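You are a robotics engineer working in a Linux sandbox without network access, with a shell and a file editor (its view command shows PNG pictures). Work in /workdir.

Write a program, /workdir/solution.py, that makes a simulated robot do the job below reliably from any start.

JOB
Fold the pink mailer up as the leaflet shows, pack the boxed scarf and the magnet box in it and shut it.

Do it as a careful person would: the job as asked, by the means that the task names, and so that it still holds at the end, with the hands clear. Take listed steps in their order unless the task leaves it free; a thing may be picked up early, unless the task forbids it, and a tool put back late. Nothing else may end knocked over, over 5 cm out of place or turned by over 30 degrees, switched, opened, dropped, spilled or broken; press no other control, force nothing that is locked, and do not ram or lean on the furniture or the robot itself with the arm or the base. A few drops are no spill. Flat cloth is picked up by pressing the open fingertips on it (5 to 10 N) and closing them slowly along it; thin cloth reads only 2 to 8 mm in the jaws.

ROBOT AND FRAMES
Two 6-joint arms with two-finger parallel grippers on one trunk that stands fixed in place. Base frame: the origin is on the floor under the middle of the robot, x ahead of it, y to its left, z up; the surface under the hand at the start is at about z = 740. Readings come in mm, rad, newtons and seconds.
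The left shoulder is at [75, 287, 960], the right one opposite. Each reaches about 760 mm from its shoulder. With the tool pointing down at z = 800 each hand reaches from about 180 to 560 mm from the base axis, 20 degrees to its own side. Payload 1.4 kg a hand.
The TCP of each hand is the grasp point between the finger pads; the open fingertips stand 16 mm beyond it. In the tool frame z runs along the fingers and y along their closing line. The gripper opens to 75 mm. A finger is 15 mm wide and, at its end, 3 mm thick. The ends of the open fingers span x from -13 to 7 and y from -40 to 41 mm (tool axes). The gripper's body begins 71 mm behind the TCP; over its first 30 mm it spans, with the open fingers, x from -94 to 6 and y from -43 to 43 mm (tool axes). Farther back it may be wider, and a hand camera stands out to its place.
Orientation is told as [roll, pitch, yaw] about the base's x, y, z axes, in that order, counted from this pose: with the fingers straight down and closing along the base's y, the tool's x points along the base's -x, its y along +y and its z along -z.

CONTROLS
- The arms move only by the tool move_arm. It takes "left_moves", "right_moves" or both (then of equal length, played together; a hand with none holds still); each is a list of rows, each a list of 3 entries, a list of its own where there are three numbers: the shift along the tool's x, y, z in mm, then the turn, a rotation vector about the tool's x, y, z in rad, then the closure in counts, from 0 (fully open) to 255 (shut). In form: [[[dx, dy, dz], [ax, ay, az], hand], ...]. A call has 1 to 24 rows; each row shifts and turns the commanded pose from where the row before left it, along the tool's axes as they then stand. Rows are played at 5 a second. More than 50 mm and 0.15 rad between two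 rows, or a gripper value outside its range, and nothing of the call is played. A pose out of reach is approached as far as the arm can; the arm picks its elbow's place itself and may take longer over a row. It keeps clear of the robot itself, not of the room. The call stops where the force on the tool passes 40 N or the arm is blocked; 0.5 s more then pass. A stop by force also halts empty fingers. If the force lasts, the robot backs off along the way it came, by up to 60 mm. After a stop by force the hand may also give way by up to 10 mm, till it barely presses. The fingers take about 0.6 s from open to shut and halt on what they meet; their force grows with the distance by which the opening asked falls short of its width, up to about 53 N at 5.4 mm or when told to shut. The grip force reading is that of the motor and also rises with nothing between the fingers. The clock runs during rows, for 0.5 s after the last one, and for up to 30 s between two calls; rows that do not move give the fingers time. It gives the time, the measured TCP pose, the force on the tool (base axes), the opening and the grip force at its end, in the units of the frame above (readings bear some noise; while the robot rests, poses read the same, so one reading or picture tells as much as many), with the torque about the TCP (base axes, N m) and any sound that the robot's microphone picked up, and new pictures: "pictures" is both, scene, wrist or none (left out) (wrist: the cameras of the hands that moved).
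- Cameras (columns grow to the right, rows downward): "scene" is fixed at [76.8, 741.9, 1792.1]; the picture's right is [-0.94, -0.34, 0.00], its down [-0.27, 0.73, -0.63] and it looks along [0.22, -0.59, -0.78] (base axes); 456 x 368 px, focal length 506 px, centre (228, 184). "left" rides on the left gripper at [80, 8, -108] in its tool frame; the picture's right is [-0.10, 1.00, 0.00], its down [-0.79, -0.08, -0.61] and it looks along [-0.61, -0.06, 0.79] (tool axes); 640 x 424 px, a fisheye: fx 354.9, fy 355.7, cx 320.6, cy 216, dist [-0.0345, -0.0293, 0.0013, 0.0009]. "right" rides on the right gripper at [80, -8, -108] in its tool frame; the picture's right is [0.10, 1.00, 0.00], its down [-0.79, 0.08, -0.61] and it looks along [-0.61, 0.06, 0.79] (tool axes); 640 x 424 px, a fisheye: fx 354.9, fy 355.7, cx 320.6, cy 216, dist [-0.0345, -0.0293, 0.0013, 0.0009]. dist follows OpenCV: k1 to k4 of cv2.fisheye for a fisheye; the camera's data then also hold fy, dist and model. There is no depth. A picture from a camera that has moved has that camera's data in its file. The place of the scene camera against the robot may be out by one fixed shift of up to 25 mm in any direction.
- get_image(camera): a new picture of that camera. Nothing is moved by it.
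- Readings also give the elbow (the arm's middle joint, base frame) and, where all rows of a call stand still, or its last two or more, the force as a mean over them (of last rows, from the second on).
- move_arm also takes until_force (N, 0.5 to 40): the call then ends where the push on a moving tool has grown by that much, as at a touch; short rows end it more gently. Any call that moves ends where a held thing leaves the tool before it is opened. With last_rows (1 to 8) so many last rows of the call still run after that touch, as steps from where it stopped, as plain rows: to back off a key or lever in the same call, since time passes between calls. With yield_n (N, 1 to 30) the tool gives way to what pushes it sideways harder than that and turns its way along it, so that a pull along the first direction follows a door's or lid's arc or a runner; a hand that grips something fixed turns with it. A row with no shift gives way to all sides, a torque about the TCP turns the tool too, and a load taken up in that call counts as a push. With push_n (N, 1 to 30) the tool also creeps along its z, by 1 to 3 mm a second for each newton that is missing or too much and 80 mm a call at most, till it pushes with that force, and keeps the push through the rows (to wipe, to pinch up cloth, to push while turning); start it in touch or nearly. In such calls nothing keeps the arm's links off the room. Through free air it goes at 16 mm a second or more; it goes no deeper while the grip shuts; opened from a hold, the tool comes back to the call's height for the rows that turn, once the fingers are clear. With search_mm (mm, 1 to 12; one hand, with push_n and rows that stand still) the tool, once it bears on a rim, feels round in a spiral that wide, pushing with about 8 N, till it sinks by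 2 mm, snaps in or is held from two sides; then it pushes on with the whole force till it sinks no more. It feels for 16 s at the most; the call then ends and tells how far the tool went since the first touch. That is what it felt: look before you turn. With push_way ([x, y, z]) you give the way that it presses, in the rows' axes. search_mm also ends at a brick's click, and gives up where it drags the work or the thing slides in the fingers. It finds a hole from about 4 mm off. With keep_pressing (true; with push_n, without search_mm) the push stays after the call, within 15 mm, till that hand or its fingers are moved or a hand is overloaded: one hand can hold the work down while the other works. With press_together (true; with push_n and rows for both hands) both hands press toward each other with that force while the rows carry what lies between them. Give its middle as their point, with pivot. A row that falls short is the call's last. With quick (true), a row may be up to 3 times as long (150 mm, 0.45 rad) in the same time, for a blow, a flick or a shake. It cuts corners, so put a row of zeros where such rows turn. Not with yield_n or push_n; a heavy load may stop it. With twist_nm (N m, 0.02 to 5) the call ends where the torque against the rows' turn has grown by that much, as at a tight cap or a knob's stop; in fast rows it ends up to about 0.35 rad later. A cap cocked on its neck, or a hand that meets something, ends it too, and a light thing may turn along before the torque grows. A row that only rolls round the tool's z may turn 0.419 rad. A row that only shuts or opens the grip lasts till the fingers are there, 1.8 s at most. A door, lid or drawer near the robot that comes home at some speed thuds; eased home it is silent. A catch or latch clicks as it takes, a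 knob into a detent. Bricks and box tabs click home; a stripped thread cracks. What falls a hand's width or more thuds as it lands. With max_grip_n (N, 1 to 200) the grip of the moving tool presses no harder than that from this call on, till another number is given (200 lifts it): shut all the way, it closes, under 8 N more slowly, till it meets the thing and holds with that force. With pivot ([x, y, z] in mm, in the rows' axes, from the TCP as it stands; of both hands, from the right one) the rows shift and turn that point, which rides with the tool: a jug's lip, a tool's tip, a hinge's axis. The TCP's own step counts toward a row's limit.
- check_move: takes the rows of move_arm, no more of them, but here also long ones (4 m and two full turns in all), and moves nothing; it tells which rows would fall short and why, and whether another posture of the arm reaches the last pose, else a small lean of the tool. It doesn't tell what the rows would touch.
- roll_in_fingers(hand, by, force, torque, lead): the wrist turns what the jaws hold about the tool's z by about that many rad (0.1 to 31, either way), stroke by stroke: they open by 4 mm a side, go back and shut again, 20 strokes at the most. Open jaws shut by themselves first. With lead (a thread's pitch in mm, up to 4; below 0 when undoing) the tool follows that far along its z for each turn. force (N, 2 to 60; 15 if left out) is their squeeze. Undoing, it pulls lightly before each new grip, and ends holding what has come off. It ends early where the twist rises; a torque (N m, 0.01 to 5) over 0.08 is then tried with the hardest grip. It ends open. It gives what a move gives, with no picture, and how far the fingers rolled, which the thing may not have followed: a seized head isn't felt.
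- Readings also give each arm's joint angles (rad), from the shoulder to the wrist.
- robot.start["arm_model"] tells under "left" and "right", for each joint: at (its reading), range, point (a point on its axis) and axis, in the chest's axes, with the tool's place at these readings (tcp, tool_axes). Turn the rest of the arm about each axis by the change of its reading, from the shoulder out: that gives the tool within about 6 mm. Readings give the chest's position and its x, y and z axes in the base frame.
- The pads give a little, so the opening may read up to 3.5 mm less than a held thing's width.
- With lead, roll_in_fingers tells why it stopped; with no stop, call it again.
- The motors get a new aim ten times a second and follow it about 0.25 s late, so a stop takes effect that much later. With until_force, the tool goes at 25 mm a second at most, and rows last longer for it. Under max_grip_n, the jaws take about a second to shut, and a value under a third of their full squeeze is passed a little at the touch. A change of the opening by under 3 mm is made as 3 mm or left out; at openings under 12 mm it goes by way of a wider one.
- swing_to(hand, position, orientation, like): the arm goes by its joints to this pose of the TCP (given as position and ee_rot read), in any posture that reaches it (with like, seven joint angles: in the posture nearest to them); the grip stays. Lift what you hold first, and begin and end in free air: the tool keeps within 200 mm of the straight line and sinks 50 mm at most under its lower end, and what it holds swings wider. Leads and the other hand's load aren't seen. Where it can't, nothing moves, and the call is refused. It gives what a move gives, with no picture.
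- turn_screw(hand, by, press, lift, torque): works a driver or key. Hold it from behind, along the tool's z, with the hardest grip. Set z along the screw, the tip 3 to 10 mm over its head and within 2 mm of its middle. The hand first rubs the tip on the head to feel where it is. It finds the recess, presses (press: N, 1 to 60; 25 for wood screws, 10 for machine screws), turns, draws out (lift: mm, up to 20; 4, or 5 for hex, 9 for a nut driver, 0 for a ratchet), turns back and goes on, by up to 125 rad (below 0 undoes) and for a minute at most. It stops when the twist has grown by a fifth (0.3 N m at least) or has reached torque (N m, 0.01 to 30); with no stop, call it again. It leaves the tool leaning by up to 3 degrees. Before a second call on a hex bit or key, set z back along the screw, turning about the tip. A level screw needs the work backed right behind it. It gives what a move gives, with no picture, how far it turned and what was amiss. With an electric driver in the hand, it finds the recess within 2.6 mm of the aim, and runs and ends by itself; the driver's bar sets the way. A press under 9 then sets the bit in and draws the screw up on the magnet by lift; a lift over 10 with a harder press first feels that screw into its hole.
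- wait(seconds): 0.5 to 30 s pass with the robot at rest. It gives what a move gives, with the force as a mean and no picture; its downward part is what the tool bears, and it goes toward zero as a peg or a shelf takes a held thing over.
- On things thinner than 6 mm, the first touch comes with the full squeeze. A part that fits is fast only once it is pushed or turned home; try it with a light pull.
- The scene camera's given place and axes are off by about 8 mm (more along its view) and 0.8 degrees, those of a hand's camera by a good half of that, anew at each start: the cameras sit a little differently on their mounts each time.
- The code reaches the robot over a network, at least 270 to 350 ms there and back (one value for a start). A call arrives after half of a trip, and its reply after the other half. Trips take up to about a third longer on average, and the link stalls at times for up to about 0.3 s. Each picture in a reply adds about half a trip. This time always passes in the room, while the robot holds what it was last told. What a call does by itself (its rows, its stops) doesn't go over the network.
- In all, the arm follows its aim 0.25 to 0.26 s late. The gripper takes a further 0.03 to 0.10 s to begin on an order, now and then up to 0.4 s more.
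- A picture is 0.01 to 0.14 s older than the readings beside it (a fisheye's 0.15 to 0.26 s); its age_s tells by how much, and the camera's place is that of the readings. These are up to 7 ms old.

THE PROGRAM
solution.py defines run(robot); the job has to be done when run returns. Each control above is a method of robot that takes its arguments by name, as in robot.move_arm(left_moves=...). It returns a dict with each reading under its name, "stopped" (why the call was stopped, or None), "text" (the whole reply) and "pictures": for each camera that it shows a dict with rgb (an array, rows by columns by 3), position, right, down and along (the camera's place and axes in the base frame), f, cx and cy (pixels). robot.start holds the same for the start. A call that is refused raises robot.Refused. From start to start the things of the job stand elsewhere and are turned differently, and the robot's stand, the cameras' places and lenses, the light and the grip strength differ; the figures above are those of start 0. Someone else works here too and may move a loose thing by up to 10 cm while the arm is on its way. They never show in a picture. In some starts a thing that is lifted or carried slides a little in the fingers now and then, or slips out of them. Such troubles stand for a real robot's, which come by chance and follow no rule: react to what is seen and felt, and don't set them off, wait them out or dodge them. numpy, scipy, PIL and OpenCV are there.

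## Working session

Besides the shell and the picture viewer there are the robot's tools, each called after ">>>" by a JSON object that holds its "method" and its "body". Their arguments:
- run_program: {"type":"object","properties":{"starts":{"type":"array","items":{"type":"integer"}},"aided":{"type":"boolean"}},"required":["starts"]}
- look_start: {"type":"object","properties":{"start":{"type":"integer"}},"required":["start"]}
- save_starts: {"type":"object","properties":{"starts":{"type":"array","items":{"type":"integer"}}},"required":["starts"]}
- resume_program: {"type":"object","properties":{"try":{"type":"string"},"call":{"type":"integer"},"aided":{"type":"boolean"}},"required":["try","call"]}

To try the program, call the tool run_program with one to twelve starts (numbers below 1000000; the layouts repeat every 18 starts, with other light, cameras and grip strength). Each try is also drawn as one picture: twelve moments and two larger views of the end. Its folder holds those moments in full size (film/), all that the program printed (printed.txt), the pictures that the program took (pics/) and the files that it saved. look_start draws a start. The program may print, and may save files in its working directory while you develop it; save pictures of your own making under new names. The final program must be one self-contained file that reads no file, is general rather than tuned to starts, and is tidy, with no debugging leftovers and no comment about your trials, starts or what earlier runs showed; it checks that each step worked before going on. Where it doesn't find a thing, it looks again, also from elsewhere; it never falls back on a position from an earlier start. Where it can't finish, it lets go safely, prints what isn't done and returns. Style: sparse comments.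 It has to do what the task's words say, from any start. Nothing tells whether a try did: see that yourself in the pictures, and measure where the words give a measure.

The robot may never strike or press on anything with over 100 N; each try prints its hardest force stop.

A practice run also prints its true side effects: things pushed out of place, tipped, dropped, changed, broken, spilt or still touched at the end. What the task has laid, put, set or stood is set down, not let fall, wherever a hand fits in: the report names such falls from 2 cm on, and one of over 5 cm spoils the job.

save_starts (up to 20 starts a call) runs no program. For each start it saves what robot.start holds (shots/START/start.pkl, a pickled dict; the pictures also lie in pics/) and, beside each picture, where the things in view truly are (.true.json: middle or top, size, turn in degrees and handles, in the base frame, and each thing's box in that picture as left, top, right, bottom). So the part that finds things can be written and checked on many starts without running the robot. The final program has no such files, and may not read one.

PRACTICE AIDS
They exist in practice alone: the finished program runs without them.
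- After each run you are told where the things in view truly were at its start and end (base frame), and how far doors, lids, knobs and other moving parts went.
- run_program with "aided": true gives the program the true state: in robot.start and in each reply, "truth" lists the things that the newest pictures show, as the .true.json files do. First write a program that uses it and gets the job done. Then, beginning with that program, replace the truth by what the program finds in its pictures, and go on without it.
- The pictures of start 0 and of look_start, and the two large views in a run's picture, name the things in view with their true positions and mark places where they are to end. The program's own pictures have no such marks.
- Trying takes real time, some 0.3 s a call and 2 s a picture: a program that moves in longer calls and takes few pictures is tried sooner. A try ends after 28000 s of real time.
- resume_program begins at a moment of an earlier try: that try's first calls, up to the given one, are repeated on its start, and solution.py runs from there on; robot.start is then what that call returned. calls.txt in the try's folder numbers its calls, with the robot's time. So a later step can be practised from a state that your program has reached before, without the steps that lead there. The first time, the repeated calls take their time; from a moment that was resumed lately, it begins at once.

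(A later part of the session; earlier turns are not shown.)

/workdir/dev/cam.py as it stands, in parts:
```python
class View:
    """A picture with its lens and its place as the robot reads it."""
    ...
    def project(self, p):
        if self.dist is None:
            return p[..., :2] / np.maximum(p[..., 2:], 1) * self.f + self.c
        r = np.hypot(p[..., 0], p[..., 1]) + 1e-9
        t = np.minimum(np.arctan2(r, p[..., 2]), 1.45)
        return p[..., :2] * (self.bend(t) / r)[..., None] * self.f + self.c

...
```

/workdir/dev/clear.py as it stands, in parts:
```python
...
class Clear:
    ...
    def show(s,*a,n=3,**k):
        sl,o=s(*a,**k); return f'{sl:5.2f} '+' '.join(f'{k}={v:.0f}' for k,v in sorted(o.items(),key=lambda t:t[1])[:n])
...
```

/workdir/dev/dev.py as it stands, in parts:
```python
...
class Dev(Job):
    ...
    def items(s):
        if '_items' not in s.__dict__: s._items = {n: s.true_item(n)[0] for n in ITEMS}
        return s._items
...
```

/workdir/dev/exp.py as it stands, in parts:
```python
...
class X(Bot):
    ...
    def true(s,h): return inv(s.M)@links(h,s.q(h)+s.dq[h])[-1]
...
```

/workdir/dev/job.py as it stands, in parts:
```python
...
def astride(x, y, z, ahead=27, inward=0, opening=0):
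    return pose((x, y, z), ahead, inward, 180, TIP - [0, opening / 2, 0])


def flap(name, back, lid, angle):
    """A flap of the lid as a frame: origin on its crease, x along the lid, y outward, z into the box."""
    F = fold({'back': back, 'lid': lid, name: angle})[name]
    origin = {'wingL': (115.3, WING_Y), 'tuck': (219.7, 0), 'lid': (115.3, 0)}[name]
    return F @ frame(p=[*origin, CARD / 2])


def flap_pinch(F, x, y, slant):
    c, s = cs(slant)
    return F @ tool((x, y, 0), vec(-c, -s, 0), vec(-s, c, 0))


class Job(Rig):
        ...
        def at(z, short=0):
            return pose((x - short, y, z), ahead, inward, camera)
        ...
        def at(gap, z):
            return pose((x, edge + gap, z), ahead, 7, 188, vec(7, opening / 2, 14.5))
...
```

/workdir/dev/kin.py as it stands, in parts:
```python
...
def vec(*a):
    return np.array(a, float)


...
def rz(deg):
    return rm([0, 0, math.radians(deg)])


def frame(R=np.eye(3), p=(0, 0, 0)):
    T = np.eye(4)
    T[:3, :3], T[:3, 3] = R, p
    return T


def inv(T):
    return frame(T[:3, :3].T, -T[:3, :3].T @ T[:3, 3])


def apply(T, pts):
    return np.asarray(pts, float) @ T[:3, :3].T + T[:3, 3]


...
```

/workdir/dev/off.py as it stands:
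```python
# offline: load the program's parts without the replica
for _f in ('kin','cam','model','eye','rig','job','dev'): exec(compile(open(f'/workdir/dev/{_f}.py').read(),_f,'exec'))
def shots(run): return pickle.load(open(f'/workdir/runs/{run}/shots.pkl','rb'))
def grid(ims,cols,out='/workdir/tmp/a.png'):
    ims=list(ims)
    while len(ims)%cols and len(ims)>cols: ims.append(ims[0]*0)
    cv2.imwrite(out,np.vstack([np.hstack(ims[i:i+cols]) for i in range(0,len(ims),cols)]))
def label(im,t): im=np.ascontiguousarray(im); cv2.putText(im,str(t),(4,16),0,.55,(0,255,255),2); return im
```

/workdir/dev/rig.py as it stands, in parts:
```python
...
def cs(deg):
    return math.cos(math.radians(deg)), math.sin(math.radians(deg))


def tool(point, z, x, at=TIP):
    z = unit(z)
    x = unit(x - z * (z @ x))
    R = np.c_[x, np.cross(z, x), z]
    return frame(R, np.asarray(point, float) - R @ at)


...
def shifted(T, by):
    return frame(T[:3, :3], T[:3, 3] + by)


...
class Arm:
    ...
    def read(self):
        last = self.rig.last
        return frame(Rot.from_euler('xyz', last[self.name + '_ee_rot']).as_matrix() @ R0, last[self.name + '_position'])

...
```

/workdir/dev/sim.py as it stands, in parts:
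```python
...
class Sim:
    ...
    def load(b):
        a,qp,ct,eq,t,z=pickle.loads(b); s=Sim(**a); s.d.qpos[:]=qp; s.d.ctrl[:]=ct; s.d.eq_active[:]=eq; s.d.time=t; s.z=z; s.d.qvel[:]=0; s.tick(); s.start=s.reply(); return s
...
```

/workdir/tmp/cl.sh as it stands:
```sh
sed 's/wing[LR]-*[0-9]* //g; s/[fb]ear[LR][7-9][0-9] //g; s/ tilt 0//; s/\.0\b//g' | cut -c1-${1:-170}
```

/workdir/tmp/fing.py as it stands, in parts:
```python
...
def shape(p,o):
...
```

```bash
cd /workdir && sed -n '/=== s_seat/,$p' tmp/c.txt | sh tmp/cl.sh 200 | sed 's/outer.90 top.90 inner.90//g'
```

```text
=== s_seat call 205 t 357 front89 back83 lid-18  
   hits r_f0:outerR=15@1205 r_f0:innerR=20@1207 GAP w2-w2=36@1208 r_f2:innerR=2@1224 l_f0:lid=3@1231 r_f0:floor=14@1242
   frame 1258
 206 f1268 l find boxed scarf tip [  4.1 350.   87.2] o 75 F [-8.8, -0.8, -0.2] front89 back83 lid-18   M [ 410. -109.] 8
    item [ 14.7 369.2   9. ] -79
 208 f1275 l find boxed scarf tip [ 14.9 368.8  40.2] o 75 F [0, 0.4, -5.3] front89 back83 lid-18   M [ 410. -109.] 8
    item [ 14.7 369.2   9. ] -79
   ! 211 stopped in row 3 (left) by force
 212 f1287 l gripped tip [ 14.8 369.2  19.2] o 0 F [-0.2, 0, 0.7] front89 back83 lid-18   M [ 410. -109.] 8
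 214 l look  tip [ 12.   13.2 101.8] moved [ 9.6 13.2  0.3] front89 back83 lid-18   M [ 410. -109.] 8
 218 f1322 l down tip [ 2.2 -0.5 10.1] o 0 F [6.5, -8.8, 4.6] front89 back83 lid-18   M [ 410. -109.] 8
 222 l look  tip [ 1.3  1.4 82.6] moved [-1.1  1.9 -0.6] front89 back83 lid-18   M [ 410. -109.] 8
 222 f1333 l find boxed scarf tip [ 1.3  1.4 82.6] o 60.9 F [-6.2, 6.2, -5.2] front89 back83 lid-18   M [ 410. -109.] 8
    item [ 14.8 369.3   9. ] -79
 224 f1354 r find magnet box tip [-105.5  278.3   90.3] o 75 F [9.3, -1.7, 0.6] front89 back83 lid-18   M [ 410. -109.] 8
    item [ -89.9 -280.9    8. ] -94
 226 f1361 r find magnet box tip [-93.  281.4  41.7] o 75 F [8.3, -4.1, -0.9] front89 back83 lid-18   M [ 410. -109.] 8
    item [ -89.9 -280.9    8. ] -94
 230 f1376 r gripped tip [-91.1 282.    6.9] o 46.2 F [1.3, -0.3, 5] front89 back83 lid-18   M [ 410. -109.] 8
 232 r look  tip [ 0.9 -6.8 79.6] moved [ 4.4  4.  -0.2] front89 back83 lid-18   M [ 410. -109.] 8
 236 f1407 r down tip [ 0.6 -2.8 24.1] o 46.2 F [2.4, -0.1, 5.4] front89 back83 lid-18   M [ 410. -109.] 8
 240 r look  tip [-9.8  0.2 83.7] moved [-0.4 -1.1  0.7] front89 back83 lid-18   M [ 410. -109.] 8
 240 f1417 r find magnet box tip [-9.8  0.2 83.7] o 52.9 F [-2.1, 0.5, -4.7] front89 back83 lid-18   M [ 410. -109.] 8
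    item [ 0.4  6.6 10.8] -90
=== s_pack call 242 t 411 front89 back83 lid-18  
   hits l_f0:boxed scarf=39@1283 r_f0:magnet box=12@1376
   frame 1427
 244 r look  tip [-22.8 109.6 108.9] moved [ 0.1 -0.5 -1.5] front89 back83 lid-18   M [ 410. -109.] 8
 248 f1450 r wall held tip [-15.1  84.7  45.8] o 9.9 F [1.1, -1, 5.6] front89 back83 lid-18   M [ 410. -109.] 8
 255 r look  tip [-14.1  85.8  86.9] moved [-3.6  1.3  0.7] front89 back83 lid-17   M [373.  -2.] -0
=== s_centre call 257 t 429 front89 back83 lid-17  
   hits r_f0:outerR=23@1450 r_f0:innerR=13@1458
   frame 1478
 259 l look  tip [109.6 144.1 145.6] moved [-3.2  2.5  0.5] front89 back83 lid-17   M [373.  -2.] -0
 260 r look  tip [ 95.4 150.4 135.8] moved [-0.5  0.2  0.7] front89 back83 lid-17   M [373.  -2.] -0
 263 f1515 l wings 50 tip [ 23.5  92.1 124.4] o 3 F [8.5, -2.2, 1.4] front87 back89 lid6   M [371. -12.] 1 tilt 2
 264 f1525 l wings 96 tip [ 23.5  68.6 126.2] o 5.1 F [5.4, 58.9, 6.4] front87 back88 lid5   M [371.  -9.] -3 tilt 1
 265 f1535 l wings 52 tip [ 25.9  90.4 126.9] o 3 F [1.1, -4.5, -4.2] front87 back89 lid5   M [373. -10.] -1 tilt 2
 268 l look  tip [-12.  126.1 157.9] moved [-1.5  6.8  0.8] front87 back88 lid5   M [372.  -9.] -1
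 269 r look  tip [ -5.3 118.  157.8] moved [ 3.2 -1.3 -2.1] front87 back88 lid5   M [372.  -9.] -1
=== s_wings call 271 t 451 front87 back88 lid5   wingR50
   hits l_f0:wingL=36@1524 r_f0:wingR=33@1524 r_f1:wingR=7@1498 GAP w2-w2=0@1527 l_w2:right_w2=58@1524
   frame 1549
 273 l look  tip [ 41.5  69.2 236.9] moved [-1.7 -2.6 -1.3] front87 back88 lid5   M [372.  -9.] -1
 276 f1590 l tuck tip [ 24.7  37.3 170.3] o 2.9 F [-1.5, 4.2, 10.1] front87 back91 lid17 tuck61   M [413. -11.] -1 tilt 3
 280 l look  tip [-40.9  71.5 217.2] moved [-42.6   0.5  -0.2] front87 back91 lid8 tuck31   M [416.  -8.] 1
=== s_tuck call 282 t 472 front87 back91 lid8 tuck31   wingR50
   hits l_f0:tuck=14@1587
   frame 1619
 284 l look  tip [ 33.9 123.2 127.2] moved [ 5.2 -2.1 -6.2] front87 back91 lid8 tuck30   M [416.  -8.] 1
 285 r look  tip [  6.1 139.9 125.7] moved [-26.7   5.    0.5] front87 back91 lid8 tuck30   M [416.  -8.] 1
 290 f1655 l wings in tip [ 15.6  73.4 126.4] o 0 F [-7.2, 8.6, 2.4] front87 back91 lid10 tuck30   M [415.  -5.] -1
 290 f1655 r wings in tip [ 10.3  73.  123.7] o 0 F [-7.8, -8.9, 2] front87 back91 lid10 tuck30   M [415.  -5.] -1
 291 f1664 l lid 30 tip [ -3.   73.1 104.3] o 0 F [5.8, 3.4, 4] front87 back89 lid37 tuck30   M [417.  -6.] -2
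 292 f1675 l lid 62 tip [-16.4  71.7  68.2] o 0 F [2.4, 4.5, 7.3] front87 back91 lid63 tuck30   M [419.  -7.] -3
 294 l look  tip [-35.3 155.3 121.8] moved [-8.2  4.4  1.1] front87 back91 lid51 tuck30   M [419. -10.] -2
 295 r look  tip [-26.8 152.3 120.3] moved [-3.6  1.5  0.7] front87 back91 lid51 tuck30   M [419. -10.] -2
=== s_lower call 297 t 493 front87 back91 lid51 tuck30   wingR89
   hits r_f0:wingR=5@1652 l_f0:wingL=7@1657
   frame 1691
 299 l look  tip [-28.4  20.2 163.9] moved [-1.  -1.4 -2.4] front87 back91 lid51 tuck30   M [419. -10.] -2
 302 f1722 l tuck down tip [-24.5  23.4  97.8] o 70.1 F [-6, 2.6, 3.8] front87 back91 lid64 tuck48   M [432. -12.] -3
 303 f1730 l vee tip [-19.4  22.4  91.5] o 38 F [5.6, -6.5, 1.2] front86 back91 lid71 tuck44   M [460. -17.] -5
 304 f1737 l vee tip [-22.7  23.   78.5] o 37.9 F [0.7, -0.6, 7.1] front86 back91 lid78 tuck46   M [460. -17.] -5
 305 f1745 l opened tip [-41.   21.8  78.5] o 72.1 F [-7.1, 6.7, 0.5] front86 back91 lid76 tuck32   M [460. -18.] -5
 307 f1759 l pressed tip [-43.5  21.9  58.3] o 72 F [-1, 1.6, 16.8] front86 back91 lid88 tuck12   M [460. -17.] -5
 311 l look  tip [-111.7  111.7  131. ] moved [-44.2   0.4   2.1] front86 back91 lid84 tuck26   M [460. -17.] -5
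=== s_shut call 313 t 520 front86 back91 lid83 tuck26   wingR89
   hits l_f0:tuck=3@1720 l_f0:lid=13@1759
   frame 1779
```

```bash
cd /workdir && cat > tmp/c2.py <<'E'
exec(open('/workdir/dev/clear.py').read()); exec(open('/workdir/dev/eye.py').read()); exec(open('/workdir/dev/job.py').read())
C=Clear((405,0),margin=60)
BOX=dict(front=88,back=84); BOX.update({k+s:v for s in 'LR' for k,v in dict(fear=90,bear=90,outer=90,top=90,inner=90).items()})
np.set_printoptions(precision=2,suppress=True,linewidth=200)
FL=frame(rz(180))
H=astride(-20,84.5,46,27,10)
for slant in (45,55,65,75):
  print('slant',slant)
  for back,lid,t,away in ((83,-20,0,55),(83,-20,0,0),(83,-20,20,0),(85,-10,0,55),(85,-10,0,0),(85,-10,50,0),(85,-10,90,0),(85,-10,118,0),(89,8,60,0),(89,8,60,55)):
    c,s=cs(slant); T=flap('tuck',back,lid,t)@tool((26,52,0),vec(-c,-s,0),vec(s,-c,0)); T=shifted(T,-T[:3,2]*away); o=50 if away else 3
    print('  ',(back,lid,t,away),C.show({**BOX,'back':back,'lid':lid,'tuck':t},T,o,skip=[('f0','tuck'),('f1','tuck')],other=(H,9)),C.q)
print('wings with tuck folded')
for slant in (52,58,64):
  print('slant',slant)
  for back,lid,w,away in ((89,3,-15,60),(89,3,0,0),(89,3,30,0),(89,5,60,0),(89,5,86,0),(89,5,45,55)):
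    T=flap_pinch(flap('wingL',back,lid,w),62,30,slant); T=shifted(T,-T[:3,2]*away); o=50 if away else 3
    print('  ',(back,lid,w,away),C.show({**BOX,'back':back,'lid':lid,'wingL':w,'wingR':w,'tuck':60},T,o,skip=[('f0','wing'),('f1','wing')],other=(T,o)),C.q)
E
python tmp/c2.py
```

```text
slant 45
   (83, -20, 0, 55) -0.48 upper:slab=46 [0.09 1.31 0.24 1.98 0.75 1.69]
   (83, -20, 0, 0) -0.31 f0:wingL=19 f2:tuck=21 f2:wingL=33 [0.17 1.36 0.24 1.85 0.72 1.8 ]
   (83, -20, 20, 0)  0.23 f2:tuck=25 upper:slab=57 [0.18 0.88 1.09 1.11 0.78 1.83]
   (85, -10, 0, 55) -0.02 upper:slab=55 [0.1  0.95 0.79 1.56 0.76 1.71]
   (85, -10, 0, 0)  0.22 f2:tuck=25 upper:slab=57 [0.19 0.89 1.04 1.28 0.75 1.83]
   (85, -10, 50, 0)  0.25 f2:tuck=25 [ 0.24  0.38  2.07 -0.07  0.94  1.81]
   (85, -10, 90, 0)  0.32 f2:wingL=19 f0:lid=19 f0:wingL=21 [ 0.27  0.56  2.44 -1.21  1.05  1.65]
   (85, -10, 118, 0) -0.39 f1:wingL=9 f2:wingL=9 f0:wingL=12 [ 0.27  0.95  2.36 -1.92  1.05  1.5 ]
   (89, 8, 60, 0)  0.35 f2:tuck=25 f2:wingL=28 [ 0.3   0.37  2.59 -1.06  1.07  1.7 ]
   (89, 8, 60, 55)  0.30  [ 0.2   0.17  2.76 -1.02  0.97  1.66]
slant 55
   (83, -20, 0, 55) -0.41 upper:slab=44 [0.05 1.36 0.24 1.94 0.59 1.66]
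   (83, -20, 0, 0) -0.05 f1:wingL=24 f2:wingL=24 f2:tuck=26 [0.15 1.22 0.61 1.58 0.56 1.82]
   (83, -20, 20, 0)  0.22 f0:wingL=21 f2:wingL=23 f1:wingL=23 [0.16 0.87 1.23 0.94 0.61 1.84]
   (85, -10, 0, 55)  0.15 upper:slab=57 [0.06 0.9  1.03 1.39 0.6  1.67]
   (85, -10, 0, 0)  0.21 f1:wingL=24 f2:wingL=24 f2:tuck=26 [0.16 0.86 1.22 1.09 0.59 1.85]
   (85, -10, 50, 0)  0.26 f2:wingL=16 f0:wingL=19 f1:wingL=19 [ 0.19  0.48  2.04 -0.17  0.73  1.8 ]
   (85, -10, 90, 0)  0.35 f1:wingL=10 f2:wingL=10 f0:wingL=12 [ 0.21  0.63  2.33 -1.19  0.81  1.64]
   (85, -10, 118, 0) -0.27 f2:wingL=4 f1:wingL=5 f0:wingL=5 [ 0.21  0.93  2.27 -1.81  0.82  1.51]
   (89, 8, 60, 0)  0.36 f2:wingL=14 f1:wingL=16 f0:wingL=17 [ 0.24  0.47  2.5  -1.09  0.83  1.69]
   (89, 8, 60, 55)  0.41  [ 0.1   0.32  2.64 -1.04  0.71  1.63]
slant 65
   (83, -20, 0, 55) -0.17 upper:slab=48 [0.03 1.24 0.61 1.71 0.42 1.63]
   (83, -20, 0, 0)  0.18 f2:wingL=8 f0:lid=10 f1:wingL=13 [0.13 1.09 0.96 1.27 0.39 1.88]
   (83, -20, 20, 0)  0.16 f2:wingL=7 f0:lid=9 f1:wingL=11 [0.14 0.87 1.36 0.74 0.44 1.9 ]
   (85, -10, 0, 55)  0.29 upper:slab=57 [0.03 0.89 1.2  1.24 0.43 1.64]
   (85, -10, 0, 0)  0.15 f2:wingL=8 f0:lid=10 f1:wingL=13 [0.14 0.84 1.38 0.87 0.42 1.91]
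   (85, -10, 50, 0)  0.23 f2:wingL=3 f1:wingL=6 f0:lid=9 [ 0.16  0.59  2.   -0.28  0.54  1.83]
   (85, -10, 90, 0)  0.38 f2:wingL=5 f0:wingL=6 f1:wingL=6 [ 0.17  0.72  2.2  -1.15  0.6   1.65]
   (85, -10, 118, 0) -0.14 f2:wingL=-1 f0:wingL=2 f1:wingL=3 [ 0.17  0.93  2.15 -1.68  0.6   1.5 ]
   (89, 8, 60, 0)  0.36 f2:wingL=5 f1:wingL=6 f0:lid=9 [ 0.19  0.58  2.38 -1.1   0.62  1.7 ]
   (89, 8, 60, 55)  0.44  [ 0.05  0.47  2.49 -1.02  0.48  1.61]
slant 75
   (83, -20, 0, 55)  0.07 upper:slab=50 [0.02 1.14 0.95 1.46 0.25 1.63]
   (83, -20, 0, 0) -0.04 f2:wingL=0 f1:wingL=0 f0:lid=4 [0.13 0.99 1.28 0.83 0.23 2.1 ]
   (83, -20, 20, 0) -0.01 f2:wingL=-9 f1:wingL=-2 f0:lid=3 [0.13 0.88 1.51 0.4  0.28 2.07]
   (85, -10, 0, 55)  0.22 upper:slab=56 [0.02 0.91 1.34 1.09 0.26 1.64]
   (85, -10, 0, 0) -0.05 f2:wingL=0 f1:wingL=0 f0:lid=4 [0.14 0.82 1.57 0.48 0.26 2.11]
   (85, -10, 50, 0)  0.15 f2:wingL=-3 f1:wingL=0 f0:lid=3 [ 0.15  0.72  1.94 -0.45  0.37  1.91]
   (85, -10, 90, 0)  0.37 f2:wingL=1 f0:wingL=2 f0:lid=2 [ 0.15  0.81  2.05 -1.12  0.41  1.67]
   (85, -10, 118, 0)  0.00 f2:wingL=-3 f0:wingL=-0 f0:lid=-0 [ 0.15  0.94  2.02 -1.54  0.41  1.49]
   (89, 8, 60, 0)  0.33 f2:wingL=-1 f1:wingL=2 f0:lid=3 [ 0.17  0.69  2.25 -1.12  0.42  1.73]
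   (89, 8, 60, 55)  0.25  [ 0.02  0.61  2.33 -0.99  0.28  1.6 ]
wings with tuck folded
slant 52
   (89, 3, -15, 60)  0.12 upper:slab=59 [ 0.09  0.78  1.13  1.42  0.69 -1.85]
   (89, 3, 0, 0)  0.66 f2:wingL=23 [ 0.2   0.52  1.72  0.62  0.69 -1.26]
   (89, 3, 30, 0)  0.83 f2:wingL=23 f2:tuck=31 [ 0.3   0.24  2.22 -0.1   1.01 -0.53]
   (89, 5, 60, 0)  0.62 f2:tuck=16 f2:wingL=23 [ 0.52  0.15  2.43 -0.41  1.59 -0.03]
   (89, 5, 86, 0)  0.74 f1:tuck=-3 f2:tuck=1 f2:wingL=23 [ 0.72  0.22  2.32 -0.26  2.1   0.4 ]
   (89, 5, 45, 55)  0.57  [ 0.35 -0.08  2.48 -0.18  1.24 -0.3 ]
slant 58
   (89, 3, -15, 60)  0.03 upper:slab=58 [ 0.05  0.85  1.08  1.51  0.6  -1.96]
   (89, 3, 0, 0)  0.55 f2:wingL=23 [ 0.16  0.53  1.76  0.57  0.58 -1.28]
   (89, 3, 30, 0)  0.74 f2:wingL=23 f2:tuck=37 [ 0.27  0.24  2.32 -0.29  0.94 -0.49]
   (89, 5, 60, 0)  0.52 f2:tuck=21 f2:wingL=23 [ 0.52  0.16  2.53 -0.63  1.59 -0.03]
   (89, 5, 86, 0)  0.64 f1:tuck=-0 f2:tuck=5 f2:wingL=23 [ 0.75  0.23  2.41 -0.47  2.16  0.36]
   (89, 5, 45, 55)  0.45  [ 0.31 -0.08  2.61 -0.4   1.19 -0.28]
slant 64
   (89, 3, -15, 60) -0.09 upper:slab=56 [ 0.01  0.94  1.01  1.63  0.52 -2.1 ]
   (89, 3, 0, 0)  0.44 f2:wingL=24 [ 0.13  0.55  1.79  0.51  0.47 -1.29]
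   (89, 3, 30, 0)  0.65 f2:wingL=24 [ 0.23  0.27  2.4  -0.51  0.86 -0.44]
   (89, 5, 60, 0)  0.43 f2:wingL=24 f2:tuck=26 [ 0.52  0.21  2.62 -0.87  1.58 -0.03]
   (89, 5, 86, 0)  0.56 f1:tuck=4 f2:tuck=9 f2:wingL=24 [ 0.77  0.27  2.49 -0.71  2.21  0.3 ]
   (89, 5, 45, 55)  0.33  [ 0.28 -0.04  2.72 -0.66  1.13 -0.26]
```

```bash
cd /workdir && cat > tmp/v1.py <<'E'
exec(open('/workdir/dev/off.py').read())
ims=[]
for i in (0,3,7,10,13,16):
    s=pickle.load(open(f'shots/{i}/start.pkl','rb')); ims.append(label(s['pictures']['scene']['rgb'][...,::-1],i))
grid(ims,3)
print(s.keys()); print(s['pictures']['scene'].keys())
E
python tmp/v1.py; ls shots/0 shots/0/pics; python -c "
import json;d=json.load(open('/workdir/shots/0/pics/000_scene.true.json'));print([t for t in (d if isinstance(d,list) else d['things']) if 'now' not in t])" 2>&1 | cut -c1-1500
```

```text
dict_keys(['stopped', 'text', 'clock', 'left_position', 'left_ee_rot', 'left_contact_force', 'left_wrist_torque', 'left_opening', 'left_grip_force', 'left_joint angles', 'left_elbow', 'right_position', 'right_ee_rot', 'right_contact_force', 'right_wrist_torque', 'right_opening', 'right_grip_force', 'right_joint angles', 'right_elbow', 'chest position', 'chest axes', 'pictures', 'arm_model'])
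dict_keys(['position', 'right', 'down', 'along', 'f', 'cx', 'cy', 'age_s', 'rgb'])
shots/0:
pics
start.pkl

shots/0/pics:
000_left.json
000_left.png
000_left.true.json
000_right.json
000_right.png
000_right.true.json
000_scene.json
000_scene.png
000_scene.true.json
[{'name': 'pink mailer', 'centre': [331.0, -80.0, 741.0], 'size': [176.0, 108.0, 3.0], 'yaw': -90.0, 'tilt': 0, 'foot_top_z': [740.0, 743.0], 'box': [212, 160, 272, 213]}, {'name': 'boxed scarf', 'centre': [385.0, 270.0, 749.0], 'size': [120.0, 54.0, 18.0], 'yaw': -118.0, 'tilt': 0, 'foot_top_z': [740.0, 758.0], 'box': [142, 261, 199, 311]}, {'name': 'pink mailer inside', 'top': [335.0, -80.0, 743.0], 'size': [132.0, 81.0], 'yaw': -90.0}, {'name': 'magnet box', 'centre': [381.0, -399.0, 748.0], 'size': [72.0, 46.0, 16.0], 'yaw': -89.0, 'tilt': 0, 'foot_top_z': [740.0, 756.0]}]
```

View /workdir/tmp/a.png

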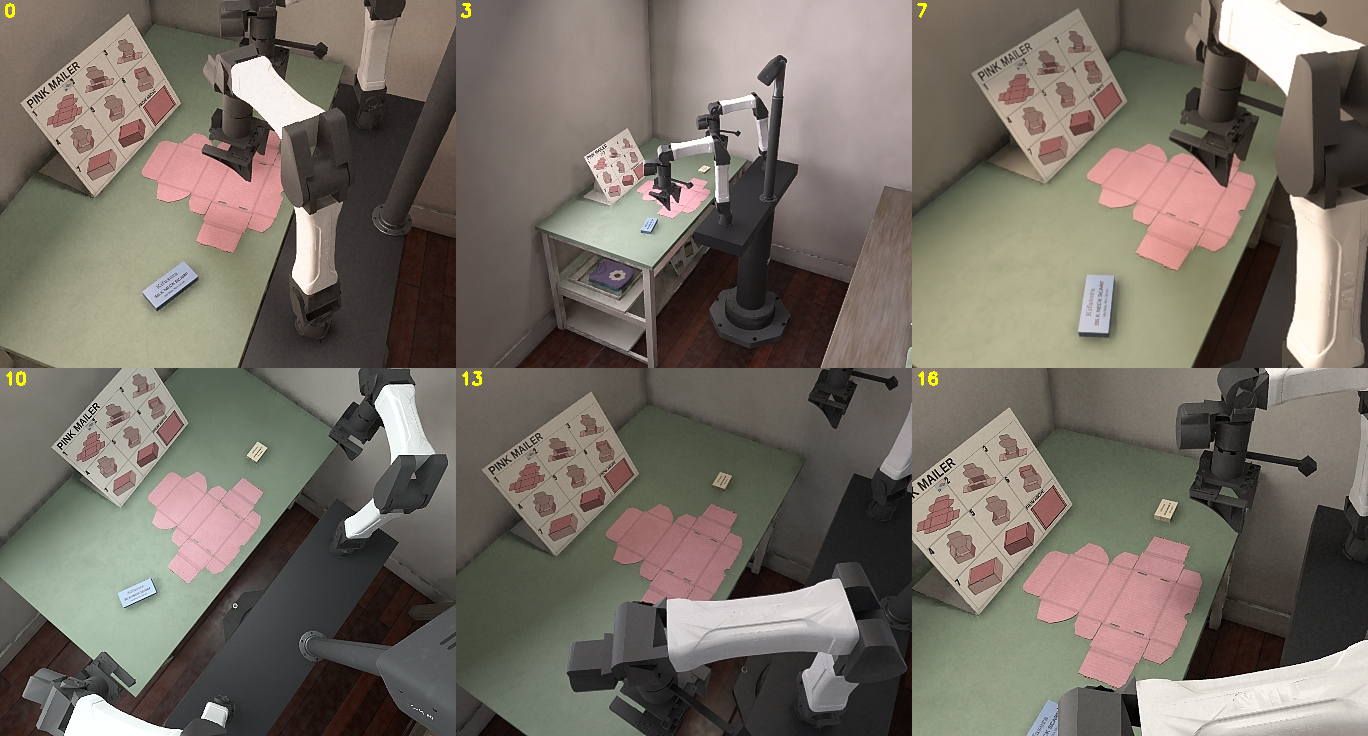

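```bash
cd /workdir && cat > tmp/v1.py <<'E'
exec(open('/workdir/dev/off.py').read())
import json
ims=[]
for i in range(18):
    s=pickle.load(open(f'shots/{i}/start.pkl','rb')); P=s['pictures']
    print(i,s['left_position'],s['left_ee_rot'],s['right_position'],s['right_ee_rot'],np.round(P['scene']['position']),round(P['scene']['f']),P['scene']['rgb'].shape,P['left']['rgb'].shape,round(P['left']['f']))
    # top-down
    g=np.mgrid[800:100:-4,600:-600:-4].transpose(1,2,0).astype(float); W=np.dstack([g,np.full(g.shape[:2],742.)])
    v=View(P['scene']); at=v.project(apply(inv(v.pose),W)).astype('float32')
    ims.append(label(cv2.remap(v.rgb[...,::-1],at[...,0],at[...,1],cv2.INTER_LINEAR),i))
grid(ims,5)
E
python tmp/v1.py; cat dev/track0.py | head -60
```

```text
0 [262.1, 75.4, 1007.9] [-0.01, 0.0, -0.009] [285.2, -173.7, 1007.1] [0.009, -0.002, 0.008] [  77.  742. 1792.] 506 (368, 456, 3) (424, 640, 3) 355
1 [253.2, 473.2, 1005.9] [0.007, 0.0, 0.009] [262.0, -85.4, 1007.1] [0.0, -0.01, 0.008] [ 188.  498. 1663.] 458 (368, 456, 3) (424, 640, 3) 355
2 [310.1, 127.3, 1007.4] [-0.005, -0.007, -0.007] [297.0, -154.1, 1007.5] [0.009, -0.005, 0.009] [  88.  595. 1457.] 462 (368, 456, 3) (424, 640, 3) 355
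3 [250.7, 468.4, 1004.7] [0.007, 0.002, 0.009] [258.1, -95.1, 1007.3] [-0.002, -0.011, 0.008] [-698. 2163. 2244.] 506 (368, 456, 3) (424, 640, 3) 355
4 [272.2, 37.7, 1007.6] [-0.002, -0.01, -0.009] [306.8, -249.2, 1007.0] [0.007, -0.006, 0.011] [  64.  894. 1640.] 506 (368, 456, 3) (424, 640, 3) 355
5 [269.1, 447.4, 1004.2] [0.007, 0.003, 0.011] [311.0, -126.1, 1007.5] [0.0, -0.009, 0.011] [ 219.  -48. 1793.] 370 (368, 456, 3) (424, 640, 3) 355
6 [250.6, 476.2, 1005.2] [0.009, 0.0, 0.011] [265.8, -68.3, 1007.4] [0.001, -0.007, 0.012] [ 217.  -23. 1796.] 399 (368, 456, 3) (424, 640, 3) 355
7 [273.2, 30.2, 1007.3] [-0.002, -0.01, -0.011] [332.6, -311.4, 1007.2] [0.005, -0.007, 0.009] [ 155.  547. 1439.] 418 (368, 456, 3) (424, 640, 3) 355
8 [271.2, 47.8, 1007.5] [-0.002, -0.012, -0.007] [326.9, -221.8, 1007.3] [0.009, -0.005, 0.006] [ 306.  525. 1606.] 400 (368, 456, 3) (424, 640, 3) 355
9 [293.4, 163.8, 1007.3] [0.004, -0.009, -0.007] [267.8, -57.5, 1007.6] [0.005, -0.004, 0.007] [ 252.  561. 1629.] 400 (368, 456, 3) (424, 640, 3) 355
10 [294.4, 402.3, 1005.9] [0.005, 0.011, 0.009] [211.9, -512.4, 1007.2] [-0.007, 0.004, -0.01] [ 213.  114. 1847.] 322 (368, 456, 3) (424, 640, 3) 355
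11 [268.1, 53.6, 1007.6] [0.011, -0.002, -0.012] [323.1, -227.7, 1007.2] [0.009, -0.005, 0.009] [ 311.  511. 1556.] 392 (368, 456, 3) (424, 640, 3) 355
12 [266.5, 452.0, 1006.3] [0.009, 0.0, 0.012] [298.5, -149.9, 1007.6] [0.011, -0.004, 0.012] [  66.  643. 1961.] 477 (368, 456, 3) (424, 640, 3) 355
13 [252.8, 469.0, 1004.8] [0.004, 0.008, 0.01] [267.5, -454.2, 1006.7] [-0.003, 0.005, -0.007] [ 190.  583. 1617.] 360 (368, 456, 3) (424, 640, 3) 355
14 [269.9, 448.3, 1005.9] [0.009, -0.002, 0.01] [299.9, -144.9, 1007.5] [0.01, 0.0, 0.01] [ 405.  611. 1641.] 402 (368, 456, 3) (424, 640, 3) 355
15 [255.3, 96.3, 1007.5] [-0.012, -0.002, -0.007] [264.1, -73.8, 1007.4] [0.002, -0.005, 0.012] [  61.  582. 1445.] 470 (368, 456, 3) (424, 640, 3) 355
16 [281.1, 430.8, 1005.7] [0.009, 0.004, 0.011] [301.0, -149.6, 1007.8] [-0.002, -0.011, 0.01] [ 234.  579. 1594.] 479 (368, 456, 3) (424, 640, 3) 355
17 [307.5, 128.9, 1007.8] [-0.012, 0.0, -0.009] [267.7, -454.5, 1005.5] [-0.005, 0.007, -0.01] [  27. -362. 1651.] 363 (368, 456, 3) (424, 640, 3) 355


EDGES = edge_samples()
FINGER = [9.1, 1.44, -15.2, 6.0, -52, 21.4, -2.9, -32.8, 10.75, 0.15, -0.9, 0.55, 21.6]
def nominal(h):
    s=SIDE[h]; a=unit([-.6088,-.0596*s,.7911]); r=unit([-.0975*s,.9952,0]); r=unit(r-a*(r@a))
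    return frame(np.c_[r,np.cross(a,r),a],[80,7.8*s+1,-107.5])
def finger_edges(o):
    x0,t0,z1,t1,z2,t2,x1,x2,zt,y2,y0,bias,t3=FINGER
    out=[]
    for s in (1,-1):
        V=np.array([[x0,t3,-58],[x0,t2,z2],[x0,t1,z1],[x0,t0,zt],[x0,y0,zt],[x1,y0,zt],[x2,y2,-25]]); V[:,1]=(V[:,1]+o/2)*s
        for i,n in ((0,3),(1,14),(2,10),(3,1),(4,4),(5,14)):
            if i>=4 and o<30: continue
            for t in (np.arange(n)+1)/(n+1): out.append(np.r_[V[i]+t*(V[i+1]-V[i]),unit(V[i+1]-V[i])*s])
    return np.array(out)
def strip(img,a,n,u):
    P=(a[:,None]+n[:,None]*u[:,None]).astype('float32')
    return cv2.remap(img,P[...,0],P[...,1],cv2.INTER_LINEAR)
def mount(h,shots):
    from scipy.optimize import least_squares
    C=nominal(h); x=np.zeros(6)
    def cam(x): return frame(rm(x[:3]*.002)@C[:3,:3],C[:3,3]+x[3:])
    def proj(v,S,x):
        Ci=inv(cam(x)); a=v.project(apply(Ci,S[:,:3])); t=v.project(apply(Ci,S[:,:3]+S[:,3:]))-a
        t/=np.linalg.norm(t,axis=1)[:,None]; n=np.c_[-t[:,1],t[:,0]]; return a+n*FINGER[11],n
    D=[(v,finger_edges(o),cv2.GaussianBlur(v.rgb.astype('float32'),(0,0),.7)) for v,o in shots]
    for R in (26,14,8,5,3):
        H=[]
        for v,S,img in D:
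            a,n=proj(v,S,x); u=np.arange(-R,R+.01,.25); g=strip(img,a,n,u); d=g[:,6:]-g[:,:-6]
            sc=np.linalg.norm(d,axis=-1)*(d.sum(-1)>0); H.append((a+n*u[3:-3][sc.argmax(1)][:,None],n,sc.max(1)>20))
        f=lambda x:np.concatenate([((proj(v,S,x)[0]-b)*n).sum(1)*ok for (v,S,_),(b,n,ok) in zip(D,H)]+[x*.25])
        x=least_squares(f,x,loss='soft_l1',f_scale=R/8).x
    return cam(x)
def pinkness(v):
    im=cv2.GaussianBlur(v.rgb.astype('float32'),(0,0),.6); return im[...,0]-im[...,1]
def hidden(eye,P,F,own):
    hid=np.zeros(len(P),bool)
    for name,(_,_,_,ol) in PANELS.items():
        Ti=inv(F[name]); e=apply(Ti,eye)-[0,0,CARD/2]; Q=apply(Ti,P)-[0,0,CARD/2]
        t=e[2]/(e[2]-Q[:,2]+1e-9); X=e[:2]+(Q[:,:2]-e[:2])*t[:,None]
        c=(t>0)&(t<.99)&(own!=name)
        poly=np.array(ol)[:,:2]; a,b=poly,np.roll(poly,-1,0)
        cross=((a[:,1]>X[:,None,1])!=(b[:,1]>X[:,None,1]))&(X[:,None,0]<a[:,0]+(X[:,None,1]-a[:,1])*(b[:,0]-a[:,0])/(b[:,1]-a[:,1]+1e-12))
        hid|=c&(cross.sum(1)%2==1)
    return hid
def fit(v,C,angles={},only=None,reach=(30,16,8,4,3)):
    """camera pose in the mailer frame"""
    img=pinkness(v); F=fold(angles); C0=C.copy()
    P=[];N=[];own=[]
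    for name,E in EDGES.items():
        if only is not None and name not in only: continue
        up=apply(inv(F[name]),C[:3,3])[2]>CARD/2
        P.append(apply(F[name],np.c_[E[:,:2],np.full(len(E),CARD*up)])); N.append(np.c_[E[:,2:],E[:,0]*0]@F[name][:3,:3].T); own+=[name]*len(E)
    P=np.vstack(P);N=np.vstack(N);own=np.array(own)
    ok=~hidden(C[:3,3],P,F,own); P,N=P[ok],N[ok]
    dark=cv2.dilate(cv2.morphologyEx((v.rgb.max(-1)<85).astype('uint8'),cv2.MORPH_OPEN,np.ones((7,7))),np.ones((7,7))).astype('float32')
    def upd(C,x): return frame(rm(x[:3]*.003)@C[:3,:3],C[:3,3]+x[3:])
    for R in reach:
```

View /workdir/tmp/a.png

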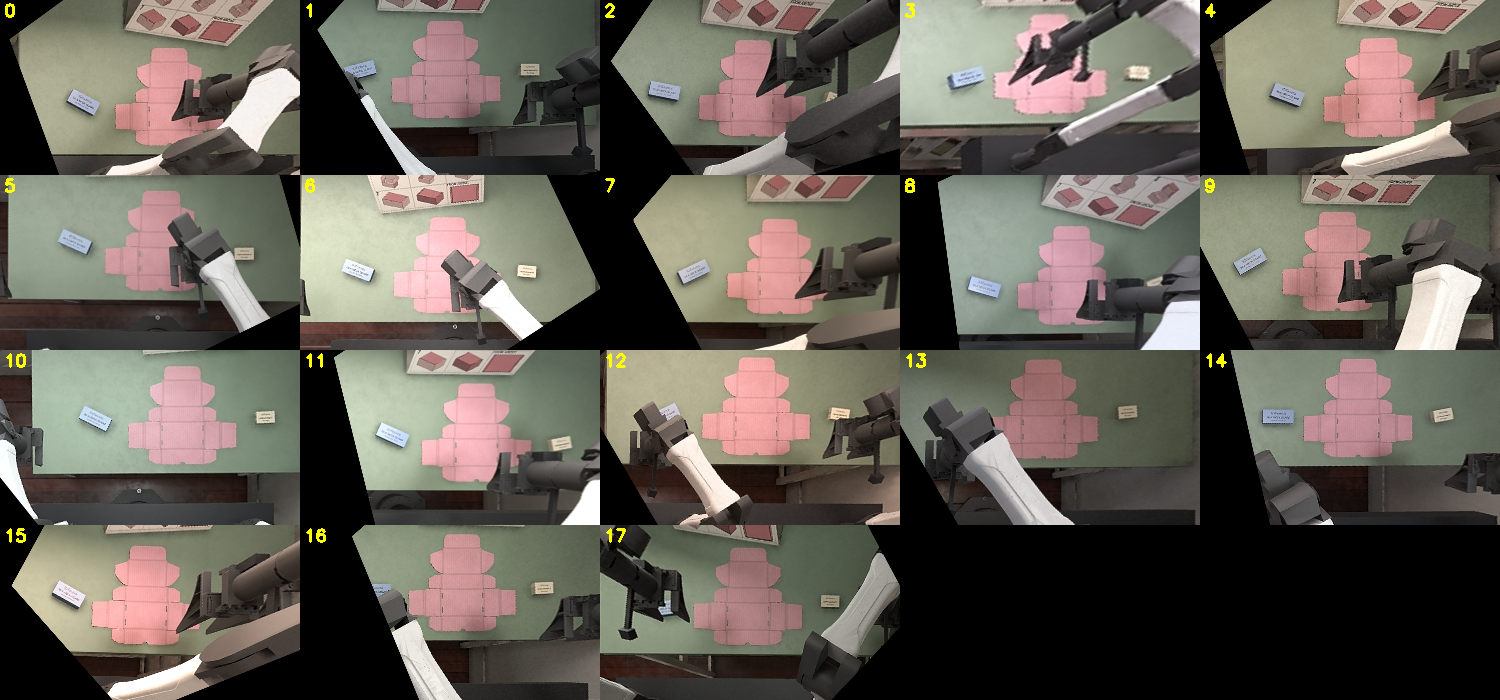

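```bash
cd /workdir && cat > tmp/v1.py <<'E'
exec(open('/workdir/dev/off.py').read())
ims=[]
for i,h in ((1,'left'),(10,'left'),(12,'left'),(13,'right'),(10,'right'),(7,'right')):
    s=pickle.load(open(f'shots/{i}/start.pkl','rb')); ims.append(label(cv2.resize(s['pictures'][h]['rgb'][...,::-1],None,fx=.75,fy=.75,interpolation=cv2.INTER_AREA),f'{i} {h}'))
grid(ims,3)
E
python tmp/v1.py
```

```text
(no output)
```

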